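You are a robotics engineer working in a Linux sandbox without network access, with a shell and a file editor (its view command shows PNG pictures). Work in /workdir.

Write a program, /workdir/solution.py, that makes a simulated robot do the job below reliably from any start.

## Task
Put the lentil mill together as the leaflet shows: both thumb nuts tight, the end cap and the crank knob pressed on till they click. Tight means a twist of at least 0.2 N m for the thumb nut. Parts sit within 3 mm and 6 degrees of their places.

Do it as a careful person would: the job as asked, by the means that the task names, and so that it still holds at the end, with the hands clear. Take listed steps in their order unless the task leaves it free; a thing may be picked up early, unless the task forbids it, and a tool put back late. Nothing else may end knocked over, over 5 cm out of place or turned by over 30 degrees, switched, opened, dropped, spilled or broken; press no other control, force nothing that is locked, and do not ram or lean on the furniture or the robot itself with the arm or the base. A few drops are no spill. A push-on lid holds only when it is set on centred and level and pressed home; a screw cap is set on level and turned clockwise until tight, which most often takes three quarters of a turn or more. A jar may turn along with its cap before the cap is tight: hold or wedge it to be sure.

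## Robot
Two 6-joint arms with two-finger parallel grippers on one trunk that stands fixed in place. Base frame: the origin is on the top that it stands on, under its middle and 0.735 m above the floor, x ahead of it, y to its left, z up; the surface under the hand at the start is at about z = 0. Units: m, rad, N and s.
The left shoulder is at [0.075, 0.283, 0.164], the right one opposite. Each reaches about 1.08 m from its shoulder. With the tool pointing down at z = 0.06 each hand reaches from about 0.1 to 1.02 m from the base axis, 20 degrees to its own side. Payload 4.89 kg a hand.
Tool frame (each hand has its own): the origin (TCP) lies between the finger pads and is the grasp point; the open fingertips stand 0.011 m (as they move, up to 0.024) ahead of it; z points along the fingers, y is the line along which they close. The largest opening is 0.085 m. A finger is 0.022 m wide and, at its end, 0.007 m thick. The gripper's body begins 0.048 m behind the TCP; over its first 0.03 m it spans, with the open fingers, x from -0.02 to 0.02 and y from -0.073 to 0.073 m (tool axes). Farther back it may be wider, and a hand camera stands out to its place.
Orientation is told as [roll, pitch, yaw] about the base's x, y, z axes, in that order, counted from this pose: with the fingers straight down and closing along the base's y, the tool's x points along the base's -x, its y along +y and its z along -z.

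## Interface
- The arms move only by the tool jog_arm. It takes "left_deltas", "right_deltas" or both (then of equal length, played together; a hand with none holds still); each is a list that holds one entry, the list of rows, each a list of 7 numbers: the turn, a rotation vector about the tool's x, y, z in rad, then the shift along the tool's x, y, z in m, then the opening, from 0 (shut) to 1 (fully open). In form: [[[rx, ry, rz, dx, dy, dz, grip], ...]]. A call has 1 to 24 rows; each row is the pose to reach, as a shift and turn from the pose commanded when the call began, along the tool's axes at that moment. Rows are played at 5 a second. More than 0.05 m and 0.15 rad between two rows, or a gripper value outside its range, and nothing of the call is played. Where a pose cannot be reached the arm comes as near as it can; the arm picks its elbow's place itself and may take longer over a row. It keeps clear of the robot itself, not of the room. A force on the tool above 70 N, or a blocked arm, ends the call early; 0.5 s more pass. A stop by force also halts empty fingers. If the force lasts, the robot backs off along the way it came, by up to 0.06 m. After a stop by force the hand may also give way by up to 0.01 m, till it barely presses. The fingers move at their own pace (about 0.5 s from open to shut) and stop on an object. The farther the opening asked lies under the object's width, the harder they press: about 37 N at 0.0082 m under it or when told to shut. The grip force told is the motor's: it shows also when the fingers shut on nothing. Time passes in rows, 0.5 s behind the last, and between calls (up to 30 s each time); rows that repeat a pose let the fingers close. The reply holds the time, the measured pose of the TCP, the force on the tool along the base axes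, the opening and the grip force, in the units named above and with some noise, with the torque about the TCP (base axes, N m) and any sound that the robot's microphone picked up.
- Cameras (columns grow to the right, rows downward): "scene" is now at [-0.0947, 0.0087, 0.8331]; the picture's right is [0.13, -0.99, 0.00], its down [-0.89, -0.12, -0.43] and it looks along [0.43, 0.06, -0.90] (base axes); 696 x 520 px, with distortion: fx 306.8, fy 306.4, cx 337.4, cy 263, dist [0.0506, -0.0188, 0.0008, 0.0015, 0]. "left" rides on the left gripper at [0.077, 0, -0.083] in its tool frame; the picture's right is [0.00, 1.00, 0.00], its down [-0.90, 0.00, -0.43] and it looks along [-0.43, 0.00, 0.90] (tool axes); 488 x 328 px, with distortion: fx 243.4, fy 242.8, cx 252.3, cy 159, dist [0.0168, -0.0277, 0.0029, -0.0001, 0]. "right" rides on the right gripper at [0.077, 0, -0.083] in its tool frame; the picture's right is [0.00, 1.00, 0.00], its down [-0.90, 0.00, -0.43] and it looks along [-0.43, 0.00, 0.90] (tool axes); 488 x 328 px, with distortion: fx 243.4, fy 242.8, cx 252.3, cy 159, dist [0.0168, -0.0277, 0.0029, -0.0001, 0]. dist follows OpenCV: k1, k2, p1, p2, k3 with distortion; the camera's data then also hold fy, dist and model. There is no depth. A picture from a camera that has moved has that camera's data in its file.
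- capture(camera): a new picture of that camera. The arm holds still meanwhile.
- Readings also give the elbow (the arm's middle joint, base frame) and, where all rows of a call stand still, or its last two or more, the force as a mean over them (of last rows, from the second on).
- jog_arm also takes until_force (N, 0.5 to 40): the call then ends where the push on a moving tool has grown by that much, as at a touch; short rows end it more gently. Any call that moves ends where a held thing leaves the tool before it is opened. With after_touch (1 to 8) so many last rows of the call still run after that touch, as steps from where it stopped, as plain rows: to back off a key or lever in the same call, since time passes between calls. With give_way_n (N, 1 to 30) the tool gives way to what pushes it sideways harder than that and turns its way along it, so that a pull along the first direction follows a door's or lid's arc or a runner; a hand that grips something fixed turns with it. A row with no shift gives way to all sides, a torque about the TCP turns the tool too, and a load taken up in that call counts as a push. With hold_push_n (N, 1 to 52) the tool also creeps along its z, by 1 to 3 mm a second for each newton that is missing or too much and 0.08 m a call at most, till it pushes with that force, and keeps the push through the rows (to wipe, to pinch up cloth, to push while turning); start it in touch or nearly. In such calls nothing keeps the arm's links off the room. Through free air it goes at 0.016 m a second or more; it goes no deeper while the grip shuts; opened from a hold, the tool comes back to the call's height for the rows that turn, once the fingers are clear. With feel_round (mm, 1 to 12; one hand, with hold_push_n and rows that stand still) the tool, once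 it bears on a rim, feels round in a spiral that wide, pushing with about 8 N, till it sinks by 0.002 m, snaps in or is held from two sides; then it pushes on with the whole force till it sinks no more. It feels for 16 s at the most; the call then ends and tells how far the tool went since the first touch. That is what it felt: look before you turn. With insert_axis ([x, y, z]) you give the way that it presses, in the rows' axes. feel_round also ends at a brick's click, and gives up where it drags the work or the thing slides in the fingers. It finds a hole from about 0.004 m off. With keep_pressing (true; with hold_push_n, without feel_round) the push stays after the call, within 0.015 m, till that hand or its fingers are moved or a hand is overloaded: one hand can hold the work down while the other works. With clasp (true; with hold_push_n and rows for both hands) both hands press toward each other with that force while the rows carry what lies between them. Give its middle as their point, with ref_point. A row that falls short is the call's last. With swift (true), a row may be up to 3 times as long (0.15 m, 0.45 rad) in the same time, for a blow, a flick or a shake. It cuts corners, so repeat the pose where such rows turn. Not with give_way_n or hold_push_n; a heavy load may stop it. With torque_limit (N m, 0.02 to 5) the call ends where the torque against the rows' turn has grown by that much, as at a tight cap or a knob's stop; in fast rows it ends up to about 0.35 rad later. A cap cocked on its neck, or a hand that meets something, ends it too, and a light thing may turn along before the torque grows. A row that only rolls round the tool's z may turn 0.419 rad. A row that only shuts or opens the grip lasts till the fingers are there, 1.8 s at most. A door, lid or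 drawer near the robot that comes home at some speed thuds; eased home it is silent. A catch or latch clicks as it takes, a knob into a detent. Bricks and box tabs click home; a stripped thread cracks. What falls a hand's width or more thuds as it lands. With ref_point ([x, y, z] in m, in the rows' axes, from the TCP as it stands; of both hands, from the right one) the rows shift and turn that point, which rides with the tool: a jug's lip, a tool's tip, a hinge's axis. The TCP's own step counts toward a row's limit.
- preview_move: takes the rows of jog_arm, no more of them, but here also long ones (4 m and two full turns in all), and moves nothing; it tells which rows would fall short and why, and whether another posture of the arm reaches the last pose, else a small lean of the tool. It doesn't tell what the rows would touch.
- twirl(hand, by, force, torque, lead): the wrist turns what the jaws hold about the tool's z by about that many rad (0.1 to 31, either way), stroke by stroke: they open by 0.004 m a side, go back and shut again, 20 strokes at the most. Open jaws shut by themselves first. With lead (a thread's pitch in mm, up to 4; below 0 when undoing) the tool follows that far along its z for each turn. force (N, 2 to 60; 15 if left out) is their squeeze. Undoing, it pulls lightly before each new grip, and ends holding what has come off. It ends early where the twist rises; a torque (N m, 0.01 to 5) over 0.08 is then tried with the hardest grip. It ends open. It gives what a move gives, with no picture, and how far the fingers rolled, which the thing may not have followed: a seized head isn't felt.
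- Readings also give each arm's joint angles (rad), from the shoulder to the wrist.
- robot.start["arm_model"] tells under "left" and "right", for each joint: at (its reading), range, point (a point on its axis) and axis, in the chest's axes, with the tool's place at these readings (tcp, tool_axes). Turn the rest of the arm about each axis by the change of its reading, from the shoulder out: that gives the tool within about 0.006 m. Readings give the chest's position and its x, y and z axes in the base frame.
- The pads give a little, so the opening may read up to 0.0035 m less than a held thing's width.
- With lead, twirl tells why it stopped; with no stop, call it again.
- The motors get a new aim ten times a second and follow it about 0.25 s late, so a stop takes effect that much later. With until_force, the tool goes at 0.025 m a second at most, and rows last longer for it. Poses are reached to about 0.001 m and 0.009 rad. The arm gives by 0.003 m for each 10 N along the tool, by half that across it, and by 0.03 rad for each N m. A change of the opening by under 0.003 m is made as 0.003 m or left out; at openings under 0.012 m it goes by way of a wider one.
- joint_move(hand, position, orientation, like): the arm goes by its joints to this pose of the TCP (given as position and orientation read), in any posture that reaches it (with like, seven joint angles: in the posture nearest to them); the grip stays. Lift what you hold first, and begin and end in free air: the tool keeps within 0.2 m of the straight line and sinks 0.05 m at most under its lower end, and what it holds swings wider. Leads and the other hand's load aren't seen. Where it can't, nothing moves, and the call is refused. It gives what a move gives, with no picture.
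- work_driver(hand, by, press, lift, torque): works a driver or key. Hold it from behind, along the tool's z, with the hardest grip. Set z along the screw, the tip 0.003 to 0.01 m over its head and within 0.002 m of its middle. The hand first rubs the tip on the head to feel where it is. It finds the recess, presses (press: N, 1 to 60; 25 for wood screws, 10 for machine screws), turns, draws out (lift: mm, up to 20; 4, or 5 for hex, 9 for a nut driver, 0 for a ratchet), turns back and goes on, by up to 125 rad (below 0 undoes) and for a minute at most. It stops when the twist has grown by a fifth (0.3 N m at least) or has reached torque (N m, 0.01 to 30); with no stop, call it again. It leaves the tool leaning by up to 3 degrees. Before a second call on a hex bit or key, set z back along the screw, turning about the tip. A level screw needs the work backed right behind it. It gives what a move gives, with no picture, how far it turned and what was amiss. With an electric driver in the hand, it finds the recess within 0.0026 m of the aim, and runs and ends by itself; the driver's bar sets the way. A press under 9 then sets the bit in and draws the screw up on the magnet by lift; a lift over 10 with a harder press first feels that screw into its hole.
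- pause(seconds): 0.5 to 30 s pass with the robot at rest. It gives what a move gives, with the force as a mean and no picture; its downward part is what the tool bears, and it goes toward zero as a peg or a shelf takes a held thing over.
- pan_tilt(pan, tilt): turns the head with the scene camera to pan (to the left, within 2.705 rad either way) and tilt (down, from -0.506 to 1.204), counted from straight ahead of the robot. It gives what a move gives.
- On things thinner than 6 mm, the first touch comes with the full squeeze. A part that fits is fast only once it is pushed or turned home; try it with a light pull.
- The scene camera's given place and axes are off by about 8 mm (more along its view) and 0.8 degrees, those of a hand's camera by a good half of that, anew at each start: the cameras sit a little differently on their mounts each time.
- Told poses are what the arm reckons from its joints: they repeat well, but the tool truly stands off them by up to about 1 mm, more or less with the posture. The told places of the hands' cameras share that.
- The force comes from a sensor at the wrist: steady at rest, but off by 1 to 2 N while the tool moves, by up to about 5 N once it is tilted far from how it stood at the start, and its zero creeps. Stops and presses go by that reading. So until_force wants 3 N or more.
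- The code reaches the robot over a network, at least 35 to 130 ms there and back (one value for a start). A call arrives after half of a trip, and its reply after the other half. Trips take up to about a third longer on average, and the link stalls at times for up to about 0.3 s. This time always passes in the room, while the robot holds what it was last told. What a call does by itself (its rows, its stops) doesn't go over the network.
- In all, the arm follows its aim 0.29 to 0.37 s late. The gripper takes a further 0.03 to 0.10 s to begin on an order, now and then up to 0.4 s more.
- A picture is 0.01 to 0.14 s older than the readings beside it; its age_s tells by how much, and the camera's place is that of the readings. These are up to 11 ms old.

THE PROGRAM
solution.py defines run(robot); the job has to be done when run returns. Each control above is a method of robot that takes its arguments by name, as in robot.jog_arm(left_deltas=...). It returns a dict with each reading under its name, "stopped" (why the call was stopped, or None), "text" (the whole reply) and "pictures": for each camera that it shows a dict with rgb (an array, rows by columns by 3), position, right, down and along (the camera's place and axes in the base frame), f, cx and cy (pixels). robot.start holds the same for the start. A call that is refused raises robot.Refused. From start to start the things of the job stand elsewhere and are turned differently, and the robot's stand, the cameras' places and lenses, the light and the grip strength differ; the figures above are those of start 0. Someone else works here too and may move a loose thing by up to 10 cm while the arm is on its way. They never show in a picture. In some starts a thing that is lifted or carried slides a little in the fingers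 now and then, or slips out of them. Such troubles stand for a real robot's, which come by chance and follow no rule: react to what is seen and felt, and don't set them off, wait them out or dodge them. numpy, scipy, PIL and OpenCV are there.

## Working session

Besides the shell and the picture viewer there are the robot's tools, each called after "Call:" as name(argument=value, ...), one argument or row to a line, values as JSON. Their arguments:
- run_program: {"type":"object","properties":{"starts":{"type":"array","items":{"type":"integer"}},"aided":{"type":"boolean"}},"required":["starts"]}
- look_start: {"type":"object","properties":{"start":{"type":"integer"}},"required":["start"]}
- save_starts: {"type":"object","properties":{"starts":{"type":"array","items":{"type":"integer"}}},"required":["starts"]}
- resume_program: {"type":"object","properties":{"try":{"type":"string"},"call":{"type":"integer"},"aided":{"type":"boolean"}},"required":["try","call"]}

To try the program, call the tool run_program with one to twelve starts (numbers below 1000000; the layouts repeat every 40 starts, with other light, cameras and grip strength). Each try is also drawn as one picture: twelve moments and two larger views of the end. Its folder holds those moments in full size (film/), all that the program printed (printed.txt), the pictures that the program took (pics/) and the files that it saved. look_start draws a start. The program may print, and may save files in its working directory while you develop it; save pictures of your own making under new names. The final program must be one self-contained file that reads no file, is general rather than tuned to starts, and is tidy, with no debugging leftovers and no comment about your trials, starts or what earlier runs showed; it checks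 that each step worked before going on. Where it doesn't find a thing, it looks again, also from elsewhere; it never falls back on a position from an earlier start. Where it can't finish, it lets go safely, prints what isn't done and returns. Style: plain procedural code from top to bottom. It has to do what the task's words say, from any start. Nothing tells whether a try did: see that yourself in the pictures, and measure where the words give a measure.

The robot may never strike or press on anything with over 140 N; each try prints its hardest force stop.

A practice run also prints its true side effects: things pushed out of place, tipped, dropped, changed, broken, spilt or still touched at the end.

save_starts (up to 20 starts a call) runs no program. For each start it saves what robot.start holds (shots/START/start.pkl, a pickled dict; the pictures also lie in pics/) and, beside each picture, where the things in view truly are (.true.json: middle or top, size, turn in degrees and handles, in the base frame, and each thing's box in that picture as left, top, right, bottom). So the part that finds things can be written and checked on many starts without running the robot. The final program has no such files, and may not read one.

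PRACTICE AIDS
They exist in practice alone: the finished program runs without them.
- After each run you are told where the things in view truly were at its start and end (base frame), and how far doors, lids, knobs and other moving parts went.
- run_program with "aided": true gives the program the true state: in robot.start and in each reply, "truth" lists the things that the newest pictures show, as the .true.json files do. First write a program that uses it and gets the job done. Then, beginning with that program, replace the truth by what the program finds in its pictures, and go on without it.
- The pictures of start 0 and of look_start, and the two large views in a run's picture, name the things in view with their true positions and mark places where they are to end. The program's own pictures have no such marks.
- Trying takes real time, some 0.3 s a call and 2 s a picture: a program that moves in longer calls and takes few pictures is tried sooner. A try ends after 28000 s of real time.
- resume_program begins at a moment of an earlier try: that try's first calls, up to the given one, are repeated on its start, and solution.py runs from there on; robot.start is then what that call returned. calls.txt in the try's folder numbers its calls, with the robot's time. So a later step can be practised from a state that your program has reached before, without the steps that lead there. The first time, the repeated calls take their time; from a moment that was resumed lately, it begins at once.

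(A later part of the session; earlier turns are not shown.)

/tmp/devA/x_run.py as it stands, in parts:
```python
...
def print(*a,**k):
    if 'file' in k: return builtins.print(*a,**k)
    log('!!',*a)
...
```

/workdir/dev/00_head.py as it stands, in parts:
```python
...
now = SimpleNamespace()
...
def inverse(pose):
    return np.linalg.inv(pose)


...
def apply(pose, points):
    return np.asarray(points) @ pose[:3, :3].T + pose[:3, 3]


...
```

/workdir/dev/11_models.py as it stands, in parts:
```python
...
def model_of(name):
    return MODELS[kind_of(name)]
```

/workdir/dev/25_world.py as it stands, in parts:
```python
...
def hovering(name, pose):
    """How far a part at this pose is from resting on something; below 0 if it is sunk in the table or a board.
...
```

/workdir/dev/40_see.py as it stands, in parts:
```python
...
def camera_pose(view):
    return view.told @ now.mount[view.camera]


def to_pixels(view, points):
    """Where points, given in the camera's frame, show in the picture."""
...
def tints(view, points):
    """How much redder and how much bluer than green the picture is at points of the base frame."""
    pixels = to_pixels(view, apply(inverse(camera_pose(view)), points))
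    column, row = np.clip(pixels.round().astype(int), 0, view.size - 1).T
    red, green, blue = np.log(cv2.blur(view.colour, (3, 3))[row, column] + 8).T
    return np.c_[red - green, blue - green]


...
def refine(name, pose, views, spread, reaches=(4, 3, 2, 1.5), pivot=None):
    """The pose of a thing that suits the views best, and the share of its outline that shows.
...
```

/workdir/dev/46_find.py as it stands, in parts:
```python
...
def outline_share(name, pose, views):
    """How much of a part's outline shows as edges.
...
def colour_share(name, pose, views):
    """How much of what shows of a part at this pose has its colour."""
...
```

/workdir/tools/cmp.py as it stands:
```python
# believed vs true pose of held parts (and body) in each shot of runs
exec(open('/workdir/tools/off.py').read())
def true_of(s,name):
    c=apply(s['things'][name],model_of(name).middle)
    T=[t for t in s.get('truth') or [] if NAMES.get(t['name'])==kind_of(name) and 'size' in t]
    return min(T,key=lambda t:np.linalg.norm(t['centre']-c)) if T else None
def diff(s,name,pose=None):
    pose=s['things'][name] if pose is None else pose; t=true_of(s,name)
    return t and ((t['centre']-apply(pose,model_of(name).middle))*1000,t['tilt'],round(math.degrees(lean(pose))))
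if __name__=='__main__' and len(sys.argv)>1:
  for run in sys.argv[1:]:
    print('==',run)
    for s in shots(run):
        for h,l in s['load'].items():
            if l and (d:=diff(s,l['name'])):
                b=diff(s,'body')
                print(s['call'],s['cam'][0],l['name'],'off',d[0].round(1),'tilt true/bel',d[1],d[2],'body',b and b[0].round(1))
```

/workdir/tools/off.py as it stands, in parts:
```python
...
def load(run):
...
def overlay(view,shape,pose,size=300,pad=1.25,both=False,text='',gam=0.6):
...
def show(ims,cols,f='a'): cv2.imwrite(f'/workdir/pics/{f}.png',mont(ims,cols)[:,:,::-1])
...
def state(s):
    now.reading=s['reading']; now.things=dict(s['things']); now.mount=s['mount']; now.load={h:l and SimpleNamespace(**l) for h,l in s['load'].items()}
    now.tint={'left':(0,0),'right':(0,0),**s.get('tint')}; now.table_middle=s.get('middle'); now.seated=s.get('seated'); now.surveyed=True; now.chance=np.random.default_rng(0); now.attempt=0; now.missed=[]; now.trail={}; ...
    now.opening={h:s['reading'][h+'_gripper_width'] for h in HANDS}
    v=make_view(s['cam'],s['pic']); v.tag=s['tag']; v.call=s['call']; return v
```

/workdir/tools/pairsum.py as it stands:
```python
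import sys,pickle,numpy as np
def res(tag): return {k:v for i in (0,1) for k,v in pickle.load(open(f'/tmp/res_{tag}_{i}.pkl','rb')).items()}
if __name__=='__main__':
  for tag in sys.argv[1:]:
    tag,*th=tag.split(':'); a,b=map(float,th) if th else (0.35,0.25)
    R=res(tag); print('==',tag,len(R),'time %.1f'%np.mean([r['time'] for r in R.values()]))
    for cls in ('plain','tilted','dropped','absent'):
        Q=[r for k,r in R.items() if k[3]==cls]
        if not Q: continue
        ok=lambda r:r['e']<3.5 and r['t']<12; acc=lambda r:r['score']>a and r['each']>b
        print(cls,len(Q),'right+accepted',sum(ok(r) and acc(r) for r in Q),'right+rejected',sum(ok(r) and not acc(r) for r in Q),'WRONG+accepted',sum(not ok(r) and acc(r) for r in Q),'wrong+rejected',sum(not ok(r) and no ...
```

```bash
cd /workdir; cat > /tmp/c.py <<'E'
import sys; sys.path.insert(0,'/workdir/tools')
exec(open('/workdir/tools/cmp.py').read().split("if __name__")[0])
from pairsum import res
R=res('new3'); ims=[]
for run,b,na,cls,sa,sb in pickle.load(open('/tmp/pairs.pkl','rb')):
    if (run,b) in (('034_start10',100),('034_start10',98),('034_start10',102),('035_start59',198)):
        V=[state(sa),state(sb)]; now.dropped={na}; p=R[run,b,na,cls]['pose']
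        ims+=[overlay(v,model_of(na),p,size=300,pad=1.3,text=f'{run} {b}') for v in V]
        print(run,b,diff(sb,na,p),'hover %.4f'%hovering(na,p),[(round(refine(na,p,[v],[1e-4]*6,(1.5,))[1],2),round(outline_share(na,p,[v]),2),round(float(colour_share(na,p,[v])),2)) for v in V])
show(ims,4)
E
python3 /tmp/c.py; grep -v '<short> preview' runs/034_start10/log.txt | awk -F'[][ ]' '$2>=85 && $2<=125' | grep -E 'inspect|seek|!!|aside' | cut -c1-60;  grep -v '<short> preview' runs/035_start59/log.txt | awk -F'[][ ]' '$2>=165 && $2<=215' | cut -c1-130
```

```text
034_start10 98 (array([-0.67, -0.45, -0.36]), 176, 176) hover 0.0003 [(0.68, 0.66, 0.65), (0.66, 0.65, 0.12)]
034_start10 100 (array([-0.5 , -0.5 , -0.42]), 176, 176) hover 0.0003 [(0.66, 0.66, 0.14), (0.61, 0.65, 0.34)]
034_start10 102 (array([-0.29, -0.52, -0.17]), 176, 176) hover 0.0000 [(0.62, 0.65, 0.33), (0.63, 0.64, 0.23)]
035_start59 198 (array([-12.7 ,  -0.44,  -0.62]), 0, 180) hover 0.0006 [(0.54, 0.56, 1.0), (0.11, 0.06, 0.89)]
[88 224s] inspect drawer 0.1533 0.1533 [ 935.73 1475.31  779
[91 232s] seek drawer 0 0.1928 [0.34 0.27 0.02]
[93 238s] seek drawer 0 0.4157 [0.34 0.27 0.05]
[96 244s] inspect drawer 0.6364 0.6364 [-6.1   3.41  2.99 -0
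[98 249s] inspect drawer 0.3923 0.627 0.1786 [ 0.64 -4.33  0
[100 256s] inspect drawer 0.2617 0.1971 0.3257 [ 10.82 -10.6
[102 262s] inspect drawer 0.2925 0.3304 0.2562 [-0.39  2.34 
[105 271s] seek drawer 0 0.2845 [0.16 0.31 0.06]
[108 277s] seek drawer 0 0.5522 [0.34 0.26 0.04]
[112 283s] inspect drawer 0.5459 0.5459 [  -0.03 1557.62    
[114 288s] inspect drawer 0.3307 0.5349 0.1416 [ 7.78 -4.29 
[116 295s] inspect drawer 0.2897 0.1407 0.4229 [ 5.76 -6.04 
[118 302s] inspect drawer 0.3342 0.4305 0.2362 [-4.28 -0.68 
[121 310s] seek drawer 0 0.4001 [0.36 0.25 0.04]
[124 318s] inspect drawer 0.5504 0.5504 [ 132.97 1700.53  -7
[166 400s] inspect ring 0.6187 0.649 0.5903 [ -2.24 -13.71  -4.3    0.23  -0.22  -0.43]
[171 413s] pregrasp ring left 0.7531 [ 1.16  0.93  1.31  0.05 -0.04 -0.05] tool [ 0.11  0.24 -0.96] 0.05 0.8663
[174 418s] grip 0.05 32.1
[177 424s] mill 0.7363 [ 0.64  0.25 -0.45  0.02 -0.48 -0.24]
[177 424s] load ring 1 False 0.6157 [ 5.42  0.52 -3.58  0.64  0.16 -0.07]
[177 424s] load ring 1 True 0.6522 [ 4.15 19.49 -4.06  0.66  0.25 -0.07]
[177 424s] !! put_on ring: the arm has no room to fit the ring
[187 445s] mill 0.6818 [-1.23  1.25 -0.63 -0.47  0.19  0.17]
[187 445s] at ring 0.171 [ 0.64  4.36  7.75 -0.35 -1.41 -2.55]
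[189 449s] mill 0.6767 [ 0.02 -0.06  1.    0.39 -0.11 -0.14]
[189 449s] at ring 0.1912 [ 2.59  4.72 -7.99  0.05 -0.47 -0.68]
[192 456s] mill 0.7109 [ 2.62 -0.36  1.28 -0.34 -0.03  0.41]
[192 456s] at ring 0.1083 [ 3.38 -0.52 17.71  0.27 -0.3   0.71]
[195 464s] inspect ring 0.6378 0.6378 [ -15.88    0.43 2111.09   35.8   -18.53   -0.03]
[198 467s] inspect ring 0.4036 0.6359 0.1046 [-0.88 -2.59  0.58  0.09 -0.07  0.05]
[201 473s] inspect ring 0.7074 0.7477 0.6695 [ 18.21 -14.17  30.57 -11.18  -5.78  -1.58]
[205 483s] pregrasp ring left 0.591 [ 0.07  0.   -0.58  0.03  0.02  0.04] tool [-0.26 -0.01 -0.97] 0.05 0.9271
[208 489s] grip 0.05 31.5
[211 495s] mill 0.7338 [ 0.14  0.05 -1.82  0.42 -0.11 -0.06]
[211 495s] load ring 1 False 0.6175 [-0.45  0.11 -0.54  0.87 -0.09 -0.84]
[211 495s] load ring 1 True 0.6053 [ -2.03 -80.05   0.68   0.44   0.05   0.16]
[212 497s] off [ 1.47 -3.37 -2.15  0.29  0.36 -0.11]
[215 512s] push ring 0.4004 [ 0.   0.5 -1.8]
```

View /workdir/pics/a.png

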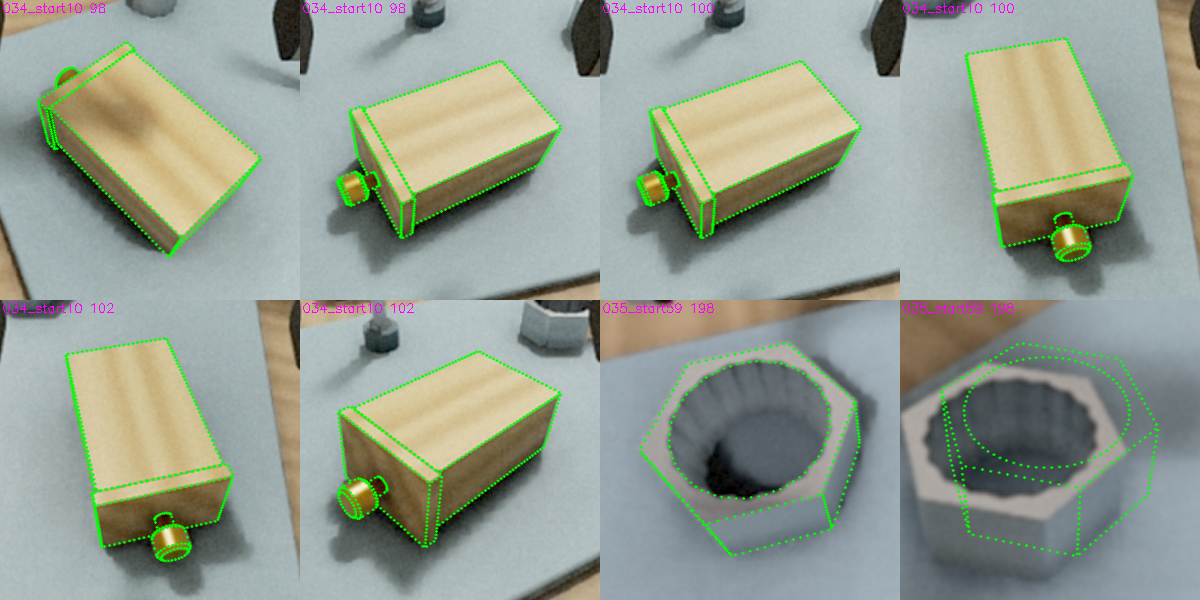

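```bash
cd /workdir; cat > /tmp/c.py <<'E'
import sys; sys.path.insert(0,'/workdir/tools')
exec(open('/workdir/tools/cmp.py').read().split("if __name__")[0])
ims=[]; cnt={}
for run,b,na,cls,sa,sb in pickle.load(open('/tmp/pairs.pkl','rb')):
    if na in('ring','sleeve') and cls!='absent':
        t=true_of(sb,na)['tilt']; k=(na,0 if t<5 else 180 if t>175 else 90 if 85<t<95 else -1)
        cnt[k]=cnt.get(k,0)+1
        if k[1]>=0 and cnt[k]<=(3 if na=='ring' else 1):
            v=state(sb); p=now.things[na]
            import copy; sh=copy.copy(model_of(na)); sh.sharp=sh.sharp; 
            C=inverse(camera_pose(v))@p; al=to_pixels(v,apply(C,sh.corners)); c=(al.min(0)+al.max(0))/2; r=np.ptp(al,axis=0).max()*0.65; kk=150/r
            im=cv2.warpAffine(v.colour,np.array([[kk,0,150-kk*c[0]],[0,kk,150-kk*c[1]]]),(300,300),flags=cv2.INTER_CUBIC); im=(255*(np.clip(im,0,255)/255)**0.6).astype('u1')[::-1,::-1].copy()
            cv2.putText(im,f'{run} {na} tilt {t}',(2,12),0,0.42,(255,0,255),1); ims.append(im)
    if (run,b)==('034_start10',100):
        v=state(sa); p=now.things[na]; print(tints(v,apply(p,model_of(na).inside))[:8]-now.tint[v.camera]); print(v.colour.max())
print(cnt); show(ims,4)
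E
python3 /tmp/c.py; cat /tmp/o2.txt | grep 035
```

```text
[[-0.08 -0.06]
 [-0.14  0.11]
 [-0.07 -0.02]
 [-0.12  0.07]
 [-0.04 -0.15]
 [-0.09 -0.02]
 [-0.11 -0.  ]
 [-0.15  0.11]]
217.0
{('ring', 0): 12, ('ring', -1): 15, ('sleeve', -1): 2, ('sleeve', 0): 8, ('sleeve', 90): 6, ('ring', 90): 1}
```

View /workdir/pics/a.png

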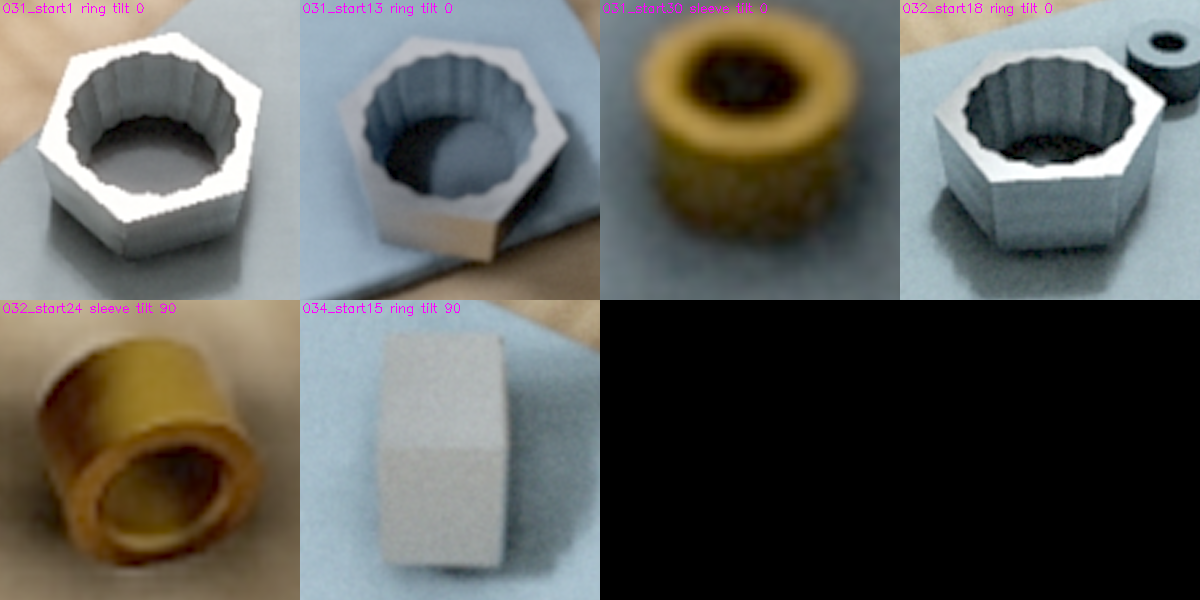

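```bash
cd /workdir && ls tools dev && cat /tmp/o2.txt | tail -30; ps aux | grep python | head
```

```text
dev:
00_head.py
10_solid.py
11_models.py
12_rest.py
20_arm.py
25_world.py
30_move.py
40_see.py
42_search.py
45_look.py
46_find.py
47_survey.py
50_grasp.py
60_handle.py
70_steps.py
base.py
ex1.py
ex2.py
ex3.py
kin0.py
x_data.py
x_drop.py
x_flip.py
x_lib.py
x_m0.py
x_m1.py
x_m2.py
x_m3.py
x_m4.py
x_m5.py
x_m6.py
x_m7.py
x_m8.py
x_prev.py
x_res.py
x_run.py
x_s.py
x_survey.py

tools:
build.sh
cal.py
closeups.py
cmp.py
det.py
digest.py
dims.py
ed.py
fake.py
final.py
fitbody.py
fitbody2.py
fitparts.py
geo.py
lint.py
mkpairs.py
mont.py
mounts.pkl
mounts2.pkl
off.py
pairdiff.py
pairs.py
pairsum.py
plan.py
pushes.py
reinspect.py
rests.py
resurvey.py
see.py
seeks.py
short.pkl
t1.py
t10.py
t11.py
t12.py
t13.py
t14.py
t15.py
t16.py
t17.py
t18.py
t19.py
t2.py
t20.py
t21.py
t22.py
t23.py
t24.py
t3.py
t4.py
t5.py
t6.py
t7.py
t8.py
t9.py
tab.py
tab2.py
truth.py
two.sh
worlds.pkl
agent    13510  0.0  0.0   4320  2652 ?        S    23:10   0:00 grep python
```

```bash
cd /workdir && cat dev/00_head.py dev/11_models.py dev/20_arm.py dev/25_world.py
```

```text
"""Assembles the lentil mill: drawer, spindle, cone, ring, hopper, nuts, sleeve, crank, knob, cap.

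Every part is described by a small solid model. The models are matched to the hand cameras'
pictures to find the parts, and they serve as obstacles when grasps and routes are chosen.
Lengths are in metres unless a name or a comment says mm; a pose is a 4 x 4 matrix.
"""
import functools
import itertools
import math
import re
from types import SimpleNamespace

import cv2
import numpy as np
from scipy import ndimage
from scipy.spatial import ConvexHull
from scipy.spatial.transform import Rotation

MM = 0.001
HANDS = ("left", "right")

# What the program knows while it runs.
now = SimpleNamespace()


class Failed(Exception):
    """A step did not work."""


def whim(count):
    """Small random costs that make a step go another way each time that it is tried again."""
    return now.chance.uniform(0, 0.25 * now.attempt, count)


# ---------------------------------------------------------------------------------------------
# Poses
# ---------------------------------------------------------------------------------------------

def shift(x=0.0, y=0.0, z=0.0):
    pose = np.eye(4)
    pose[:3, 3] = x, y, z
    return pose


def turn(axis, angle):
    """The turn about "x", "y" or "z"; an array of angles gives an array of poses."""
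    angle = np.asarray(angle, float)
    i, j = {"x": (1, 2), "y": (2, 0), "z": (0, 1)}[axis]
    pose = np.broadcast_to(np.eye(4), angle.shape + (4, 4)).copy()
    pose[..., i, i] = pose[..., j, j] = np.cos(angle)
    pose[..., j, i] = np.sin(angle)
    pose[..., i, j] = -np.sin(angle)
    return pose


def nudge(step):
    """The pose of a step: a rotation vector and then a shift."""
    pose = shift(*step[3:6])
    pose[:3, :3] = Rotation.from_rotvec(step[:3]).as_matrix()
    return pose


def inverse(pose):
    return np.linalg.inv(pose)


def step_between(start, end):
    """The turn and the shift from one pose to another, in the axes of the first."""
    change = inverse(start) @ end
    return np.r_[Rotation.from_matrix(change[:3, :3]).as_rotvec(), change[:3, 3]]


def apply(pose, points):
    return np.asarray(points) @ pose[:3, :3].T + pose[:3, 3]


def unit(vectors):
    return vectors / (np.linalg.norm(vectors, axis=-1, keepdims=True) + 1e-12)


def heading(pose):
    return math.atan2(pose[1, 0], pose[0, 0])


def lean(pose):
    """The angle between a pose's z and the vertical."""
    return math.acos(min(1.0, max(-1.0, pose[2, 2])))


def straight(start, end, spacing=0.01):
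    """Poses along the straight way from start to end, both included."""
    step = step_between(start, end)
    count = max(1, math.ceil(max(np.linalg.norm(step[3:]), 0.2 * np.linalg.norm(step[:3])) / spacing))
    return np.array([start @ nudge(step * k / count) for k in range(count + 1)])


DOWN = turn("y", math.pi)


def grip(width, low, high, turns=(0,), half=0.0, x=0.0, y=0.0):
    """Where fingers can hold a part: on two sides a width apart, from height low to high.

    They close along the part's y, turned by one of the turns (degrees) and as its symmetry allows.
    Flat sides reach half to either side of the middle; round ones are touched along a line.
    """
    frames = shift(x * MM, y * MM, (low + high) / 2 * MM) @ turn("z", np.radians(turns))
    return SimpleNamespace(width=width * MM, frames=frames, half=np.array([half, (high - low) / 2]) * MM,
                           tilts=range(-165, 181, 15))


def end_grip(length, half, middle=(0, 0), tilts=range(0, 60, 15)):
    """Where fingers can hold a lying part by its two ends, which reach half along x and y from their middle."""
    frames = shift(*np.array([*middle, length / 2]) * MM) @ turn("x", np.radians([90, -90]))
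    return SimpleNamespace(width=length * MM, frames=frames, half=np.ones(2) * half * MM, tilts=tilts)


# Each frame has z up as assembled. The body's x runs from stud to stud, its y away from the slot.
# The symmetry is the number of turns about z that leave a part as it is (ROUND for any turn).
ROUND = 24
MODELS = {
    "body": model(
        [block(-95, 95, -100, 60, 0, 6), block(-85, 85, -50, 50, 6, 68.4), prism(hexagon(60), 68.4, 76.6),
         *[lathe((7.9, 68.4), (7.9, 94.3), x=x) for x in (-71, 71)],
         *[lathe((3, 94.3), (3, 111.3), x=x) for x in (-71, 71)]],
        [on_top(hexagon(50.7), 76.6), (lying(at_height(rectangle(-28.6, 28.6, 8, 45.6), -50)), (0, -1, 0))],
        spacing=3),
    "drawer": model(
        [block(-28, 28, 0, 88, 0, 36), block(-30, 30, -6.7, 0, 0, 41.7), lying(lathe((4, -14), (4, -6.7), y=24)),
         lying(lathe((6.3, -25.6), (7.8, -24.1), (7.8, -15.6), (6.3, -14.1), y=24))],
        [on_top(rectangle(-23.8, 23.8, 4.2, 83.8), 36)], spacing=2.5,
        rests=[(-90, 0), (0, 91), (0, -91), (184, 0)],
        grips=[*[grip(56, 4, 36, (90, 270), half=14, y=y) for y in (19, 44)],
               *[end_grip(36, (2, 14), (x, 30), range(-135, 136, 15)) for x in (-26, 26)]]),
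    "spindle": model(
        [lathe((4, 0), (4, 15)), lathe((8, 15), (8, 19)), prism(hexagon(9), 19, 109.3),
         lathe((3.4, 109.3), (3.4, 121), (2.4, 122))], symmetry=6, rests=[(92, 0), (0, 92)],
        grips=[grip(9, 68, 92, [30]), grip(9, 48, 72, [30]), grip(10, 54, 78, [0, 15, 45])]),
    "cone": model(
        [lathe((16.5, 0), (16.5, 9.4), (9.7, 23.2))], [on_top(hexagon(9.2), 23.2), underneath(hexagon(9.6), 0)],
        symmetry=6, rests=[(0, 116), (0, 180)], leans=[(0, 30), (0, 45)],
        grips=[grip(33, 0, 9.4, range(0, 60, 15)), end_grip(23.2, 6)]),
    "ring": model(
        [prism(hexagon(50), 0, 26)], [on_top(circle(21.4), 26), underneath(circle(21.4), 0)],
        spacing=2, symmetry=6, reversible=True, rests=[(0, 90)], grips=[grip(50, 10, 26, [30], half=14)]),
    "hopper": model(
        [prism([(83, 12), (28, 28), (-28, 28), (-83, 12), (-83, -12), (-28, -28), (28, -28), (83, -12)], 0, 5),
         lathe((24.8, 5), (34, 28), (34, 44))],
        [on_top(circle(30.3), 44), on_top(circle(10.8), 44), on_top(circle(7), 44),
         on_top(circle(3.2, 71, sides=12), 5), on_top(circle(3.2, -71, sides=12), 5)],
        spacing=2.5, symmetry=2, rests=[(78, 0), (180, 0)], leans=[(110, 0), (117, 0)],
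        grips=[grip(68, 28, 44, range(0, 180, 15)), grip(56, 0, 5, half=25)]),
    "nut": model(
        [lathe((7, 0), (7, 14.5)), lathe((12.4, 14.5), (12.4, 24), (10.8, 26.5))], [underneath(circle(3.8), 0)],
        symmetry=ROUND, rests=[(0, 70), (0, 90), (0, 180)],
        grips=[grip(24.6, 14.5, 24.5), grip(14, 0, 12), end_grip(26.5, 5)]),
    "sleeve": model(
        [lathe((9, 0), (9, 12))], [on_top(circle(5.9), 12), underneath(circle(5.9), 0)],
        symmetry=ROUND, reversible=True, rests=[(0, 90)], grips=[grip(18, 0, 12), end_grip(12, 6)]),
    "crank": model(
        [lathe((10, 0), (10, 12)), block(0, 75, -5.9, 5.9, 0, 6.8), lathe((9, 0), (9, 7.4), x=75),
         lathe((3.8, 7.4), (3.8, 21), x=75)], [on_top(hexagon(9.5), 12), underneath(hexagon(9.5), 0)],
        rests=[(90, 0), (-90, 0), (0, 186)], leans=[(0, 45), (0, 60)],
        grips=[grip(20, 0, 12, range(0, 360, 15)), grip(7.6, 9, 21, (90, 270), x=75)]),
    "knob": model(
        [lathe((9, 0), (9.2, 20)), lathe((8.2, 14.2), (13.6, 24), (13.6, 34), (9, 40))], [underneath(circle(4.2), 0)],
        symmetry=ROUND, rests=[(0, 79), (0, 90), (0, 180)], grips=[grip(27, 24, 34), end_grip(40, 6)]),
    "cap": model(
        [lathe((8, 0), (8, 16), (5, 19))], [underneath(circle(4), 0)],
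        symmetry=ROUND, rests=[(0, 90), (0, 135), (0, 180)], grips=[grip(16, 0, 16), end_grip(19, 5)]),
    "holder": model([lathe((13, 0), (13, 15))], symmetry=ROUND),
    "board": model([block(-135, 135, -150, 150, 0, 10)], spacing=6, symmetry=2),
    "leaflet": model(
        [np.array([(x, y, z) for x in (-210, 210) for y, z in ((0, 0), (134, 265), (193, 0))], float)], spacing=6),
    "clutter": model([block(130, 700, -900, 900, 0, 135),
                      lying(prism([(490, 0), (625, 270), (740, 270), (740, 0)], -900, 900))], spacing=100),
}

# Where each part belongs, in the body's frame.
SEATS = {
    "drawer": shift(0, -0.05, 0.008), "spindle": shift(z=0.0525), "cone": shift(z=0.0715), "ring": shift(z=0.068),
    "hopper": shift(z=0.094), "nut 1": shift(-0.071, 0, 0.099), "nut 2": shift(0.071, 0, 0.099),
    "sleeve": shift(z=0.138), "crank": shift(z=0.15), "knob": shift(0.075, 0, 0.1575), "cap": shift(z=0.162),
}


def kind_of(name):
    """Things of one kind are named by the kind and a number, as "nut 2"."""
    return name.split()[0]


def model_of(name):
    return MODELS[kind_of(name)]


# ---------------------------------------------------------------------------------------------
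# The arms: kinematics and clearance. The left arm is the mirror image of the right one.
# ---------------------------------------------------------------------------------------------

SHOULDER = np.array([0.06, -0.42, 0.164])
UPPER_ARM, FOREARM, WRIST, SIDE_STEP, HAND_LENGTH = 0.425, 0.392, 0.1, 0.134, 0.242
JOINT_LOW = np.array([-2.0, -1.5, 0.35, -1.0, 0.25, -2.95])
JOINT_HIGH = np.array([2.0, 1.8, 2.84, 4.6, 2.85, 2.95])
PARKED = np.array([[0.3, -0.15, 0.8, 0.85, 2.15, 0.0], [0.2, 0.0, 0.6, 0.8, 2.15, 0.0]])
MIRROR = np.diag([1.0, -1.0, 1.0, 1.0])
FULL_OPENING = 0.085


def mirrored(hand, poses):
    return MIRROR @ poses @ MIRROR if hand == "left" else poses


def link_frames(hand, joints):
    """The frames of turret, upper arm, forearm, wrist and tool for rows of joint angles."""
    turret = shift(*SHOULDER) @ turn("z", joints[:, 0])
    upper = turret @ turn("y", joints[:, 1])
    fore = upper @ shift(z=UPPER_ARM) @ turn("y", joints[:, 2])
    wrist = fore @ shift(0, SIDE_STEP, FOREARM) @ turn("y", -joints[:, 3])
    tool = (wrist @ shift(x=WRIST) @ turn("x", math.pi / 2 - joints[:, 4]) @ DOWN
            @ turn("z", joints[:, 5]) @ shift(z=HAND_LENGTH))
    return [mirrored(hand, frame) for frame in (turret, upper, fore, wrist, tool)]


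def joints_for(hand, poses):
    """Joint angles (elbow up, wrist unflipped) for tool poses, and which of them are in range."""
    poses = mirrored(hand, poses)
    centre = poses[:, :3, 3] - HAND_LENGTH * poses[:, :3, 2] - SHOULDER
    radius = np.maximum(np.hypot(centre[:, 0], centre[:, 1]), 1e-6)
    pan = np.arctan2(centre[:, 1], centre[:, 0]) - np.arcsin(np.minimum(1, SIDE_STEP / radius))
    local = turn("z", -pan) @ poses @ DOWN
    pitch = np.arctan2(local[:, 0, 2], local[:, 2, 2])
    sway = np.arcsin(np.clip(-local[:, 1, 2], -1, 1))
    spin = -np.arctan2(local[:, 1, 0], local[:, 1, 1])
    out = np.sqrt(np.maximum(radius ** 2 - SIDE_STEP ** 2, 0)) - WRIST * np.cos(pitch)
    up = centre[:, 2] + WRIST * np.sin(pitch)
    bend = (out ** 2 + up ** 2 - UPPER_ARM ** 2 - FOREARM ** 2) / (2 * UPPER_ARM * FOREARM)
    elbow = np.arccos(np.clip(bend, -1, 1))
    lift = np.arctan2(out, up) - np.arctan2(FOREARM * np.sin(elbow), UPPER_ARM + FOREARM * np.cos(elbow))
    joints = np.stack([pan, lift, elbow, lift + elbow - pitch, math.pi / 2 - sway, spin], axis=1)
    fits = (radius > SIDE_STEP + 0.02) & np.all((joints > JOINT_LOW) & (joints < JOINT_HIGH), axis=1)
    return joints, fits


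def beads(start, end, radius, count):
    """A row of spheres (x, y, z, radius), given in mm."""
    return np.c_[np.linspace(start, end, count), np.full(count, radius)] * MM


# Spheres round the turret, the upper arm, the forearm, the wrist and the last joint.
LINK_SPHERES = [
    np.vstack([beads((0, 0, -140), (0, 0, -140), 78, 1), beads((0, 0, -90), (0, 0, 25), 66, 4),
               beads((0, 60, 0), (0, 150, 0), 86, 3)]),
    np.vstack([beads((0, 138, 70), (0, 138, 360), 58, 7), beads((0, 155, 425), (0, 0, 425), 68, 4)]),
    np.vstack([beads((0, 7, 70), (0, 7, 340), 46, 8), beads((0, -20, 392), (0, 60, 392), 46, 3)]),
    beads((-25, 0, 0), (50, 0, 0), 46, 3),
    beads((0, 0, -265), (0, 0, -165), 45, 4),
]
MAST_SPHERES = np.vstack([beads((0, 0, 30), (0, 0, 30), 58, 1), beads((65, 0, 95), (-70, 0, 95), 42, 4),
                          beads((5, 0, 130), (-110, 0, 800), 34, 20), beads((-110, 0, 830), (-110, 0, 830), 90, 1)])


def fingertip(opening):
    """How far the fingertips stand ahead of the tool's origin at this opening."""
    swing = 0.0377 - (FULL_OPENING - opening) / 2
    return math.sqrt(0.0572 ** 2 - swing ** 2) - 0.0325


@functools.lru_cache(maxsize=64)
def hand_spheres(opening):
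    """Spheres round the gripper and its camera, in the tool's frame."""
    pad, tip = opening / 2 / MM, fingertip(opening) / MM
    shut = 1 - opening / FULL_OPENING
    finger = [beads((x, pad + 3.5, tip - 3.5), (x, pad + 3.5, tip - 31), 3.6, 5) for x in (-7.5, 0, 7.5)]
    finger += [beads((-11, pad + y, tip), (11, pad + y, tip), 0, 2) for y in (0, 7)]
    finger += [beads((x, pad + 8, tip - 12), (x, pad + 8, tip - 36), 6.5, 3) for x in (-5, 5)]
    finger += [beads((x, pad + 10, tip - 50), (x, 16, -64), 11, 4) for x in (-8, 8)]
    finger += [beads((0, pad + 22, tip - 52), (0, 58 - 6 * shut, -82 + 20 * shut), 12, 4)]
    finger = np.vstack(finger)
    body = [beads((0, -18, -68), (0, 18, -68), 21, 3), beads((0, -24, -92), (0, 24, -92), 22, 2),
            beads((0, 0, -128), (0, 0, -128), 42, 1), beads((24, -12, -110), (24, 12, -110), 16, 2),
            beads((-42, -8, -100), (-42, 8, -100), 22, 2), beads((80, -9, -98), (80, 9, -98), 19, 2),
            beads((45, 0, -118), (62, 0, -108), 11, 2)]
    return np.vstack([finger, finger * [1, -1, 1, 1], *body])


def placed(frames, spheres):
    """The spheres as they lie for each of the frames."""
    centres = spheres[:, :3] @ frames[:, :3, :3].transpose(0, 2, 1) + frames[:, None, :3, 3]
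    return np.concatenate([centres, np.broadcast_to(spheres[:, 3:], centres.shape[:2] + (1,))], axis=2)


def arm_spheres(hand, joints):
    side = [1, -1 if hand == "left" else 1, 1, 1]
    return [placed(frame, spheres * side) for frame, spheres in zip(link_frames(hand, joints), LINK_SPHERES)]


def sphere_gap(first, second):
    """The least gap between two sets of spheres, for each row of the first."""
    a, b = first[..., :3], second[..., :3]
    square = (a * a).sum(-1)[:, :, None] + (b * b).sum(-1)[:, None, :] - 2 * a @ b.transpose(0, 2, 1)
    return (np.sqrt(np.maximum(square, 0)) - first[:, :, None, 3] - second[:, None, :, 3]).min(axis=(1, 2))


def robot_gap(hand, joints, poses):
    """How far the arm stays from itself, from the mast and from the other arm."""
    turret, upper, fore, wrist, last = arm_spheres(hand, joints)
    gripper = placed(poses, hand_spheres(FULL_OPENING)[COARSE_HAND])
    far_end = np.concatenate([wrist, last, gripper], axis=1)
    other = other_hand(hand)
    others = [*arm_spheres(other, joint_angles(other)[None]),
              placed(tool_pose(other)[None], hand_spheres(FULL_OPENING)[COARSE_HAND])]
    moving = np.concatenate([upper, fore, far_end], axis=1)
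    return np.min([sphere_gap(far_end, np.concatenate([turret, upper], axis=1)) - 0.019,
                   sphere_gap(gripper, fore) - 0.018,
                   sphere_gap(moving, MAST_SPHERES[None]),
                   sphere_gap(moving, np.concatenate(others, axis=1)) - 0.02], axis=0)


COARSE_HAND = hand_spheres(FULL_OPENING)[:, 3] > 0.005


# ---------------------------------------------------------------------------------------------
# Clearance from the room and from the things on the table
# ---------------------------------------------------------------------------------------------

TABLE_WIDTH, BACK_WALL, BOARD_TOP = 1.38, 0.76, 0.01


def bound_gap(points, half, is_round):
    """The distance of points from a box or an upright cylinder that is centred on the origin."""
    if is_round:
        outside = np.stack([np.hypot(points[..., 0], points[..., 1]) - half[0], np.abs(points[..., 2]) - half[2]], -1)
    else:
        outside = np.abs(points) - half
    return np.linalg.norm(np.maximum(outside, 0), axis=-1) + np.minimum(outside.max(axis=-1), 0)


def thing_gap(spheres, name, pose):
    """The least gap between each row of spheres and one thing, told exactly up to 5 cm."""
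    shape = model_of(name)
    points = apply(inverse(pose), spheres[..., :3])
    near = np.linalg.norm(points - shape.middle, axis=-1) - spheres[..., 3] < shape.radius + 0.05
    gap = np.full(near.shape, 0.05)
    if near.any():
        points, radii = points[near], spheres[..., 3][near]
        gaps = []
        for bound, planes in zip(shape.bounds, np.split(shape.planes, shape.plane_starts[1:])):
            rough = bound_gap(points - bound[0], *bound[1:]) - radii
            close = rough < (0.05 if len(planes) < 9 else 0.006)
            exact = (points[close] @ planes[:, :3].T + planes[:, 3]).max(axis=1) - radii[close]
            rough[close] = np.maximum(rough[close], exact)
            gaps.append(rough)
        gap[near] = np.min(gaps, axis=0)
    return gap.min(axis=1)


def room_gap(spheres, skip=()):
    """The least gap between each row of spheres and the table, the walls and the things."""
    x, y, z, radius = np.moveaxis(spheres, -1, 0)
    walls = np.minimum(BACK_WALL - x, max(0.53, now.table_middle + TABLE_WIDTH / 2 + 0.01) - y)
    gaps = [(np.minimum(z, walls) - radius).min(axis=1, initial=0.05)]
    low = (spheres[..., :3] - spheres[..., 3:]).min(axis=(0, 1))
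    high = (spheres[..., :3] + spheres[..., 3:]).max(axis=(0, 1))
    for name, pose in now.things.items():
        corners = apply(pose, model_of(name).corners)
        if name not in skip and np.maximum(corners.min(axis=0) - high, low - corners.max(axis=0)).max() < 0.05:
            gaps.append(thing_gap(spheres, name, pose))
    if not now.surveyed:
        gaps.append(thing_gap(spheres, "clutter", np.eye(4)))
    return np.min(gaps, axis=0)


def things_at(points, depth):
    """The names of the things in which one of the points lies deeper than depth."""
    spheres = np.c_[points, np.zeros(len(points))][None]
    return [name for name, pose in now.things.items() if thing_gap(spheres, name, pose)[0] < -depth]


def off_edge(board, points):
    """How far points lie outside the edge of a board, seen from above."""
    return (np.abs(apply(inverse(now.things[board]), points)) - model_of(board).bounds[0][1])[:, :2].max(axis=1)


def boards():
    return [name for name in now.things if kind_of(name) == "board"]


def load_spheres(name):
    """Points all over a part, as spheres without a radius."""
    shape = model_of(name)
    points = shape.points[::max(1, len(shape.points) // 120)]
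    return np.c_[points, np.zeros(len(points))]


def hovering(name, pose):
    """How far a part at this pose is from resting on something; below 0 if it is sunk in the table or a board.

    Near a board's edge both the board and the table will do.
    """
    corners = apply(pose, model_of(name).corners)
    outside = np.min([off_edge(board, corners) for board in boards()], axis=0)
    least, most = ((corners[:, 2] - BOARD_TOP * (outside < margin)).min() for margin in (0.004, -0.004))
    if least > 0.012:
        least = min(least, room_gap(placed(pose[None], load_spheres(name)), [name])[0])
    return min(max(0.0, least), most)


def arm_gap(hand, poses, skip=()):
    """How much room the arm behind the gripper has to spare at each pose; -1 if out of reach."""
    joints, fits = joints_for(hand, poses)
    gap = np.full(len(poses), -1.0)
    if fits.any():
        links = np.concatenate(arm_spheres(hand, joints[fits])[1:], axis=1)
        gap[fits] = np.minimum(robot_gap(hand, joints[fits], poses[fits]), room_gap(links, skip) - 0.015)
    return gap


def hand_gap(poses, opening, skip=()):
    return room_gap(placed(poses, hand_spheres(opening)), skip)


def gaps_at(hand, poses):
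    """For each pose, the least gap of the hand with its load, and the room that the arm has to spare."""
    load = now.load[hand]
    skip = [load.name] if load else []
    gap = hand_gap(poses, load.width if load else now.opening[hand], skip)
    if load:
        gap = np.minimum(gap, room_gap(placed(poses @ load.in_hand, load_spheres(load.name)), skip))
    return np.c_[gap, arm_gap(hand, poses, skip)]


def is_free(hand, pose, gap=0.012):
    return (gaps_at(hand, pose[None]) > [gap, 0.002]).all()
```

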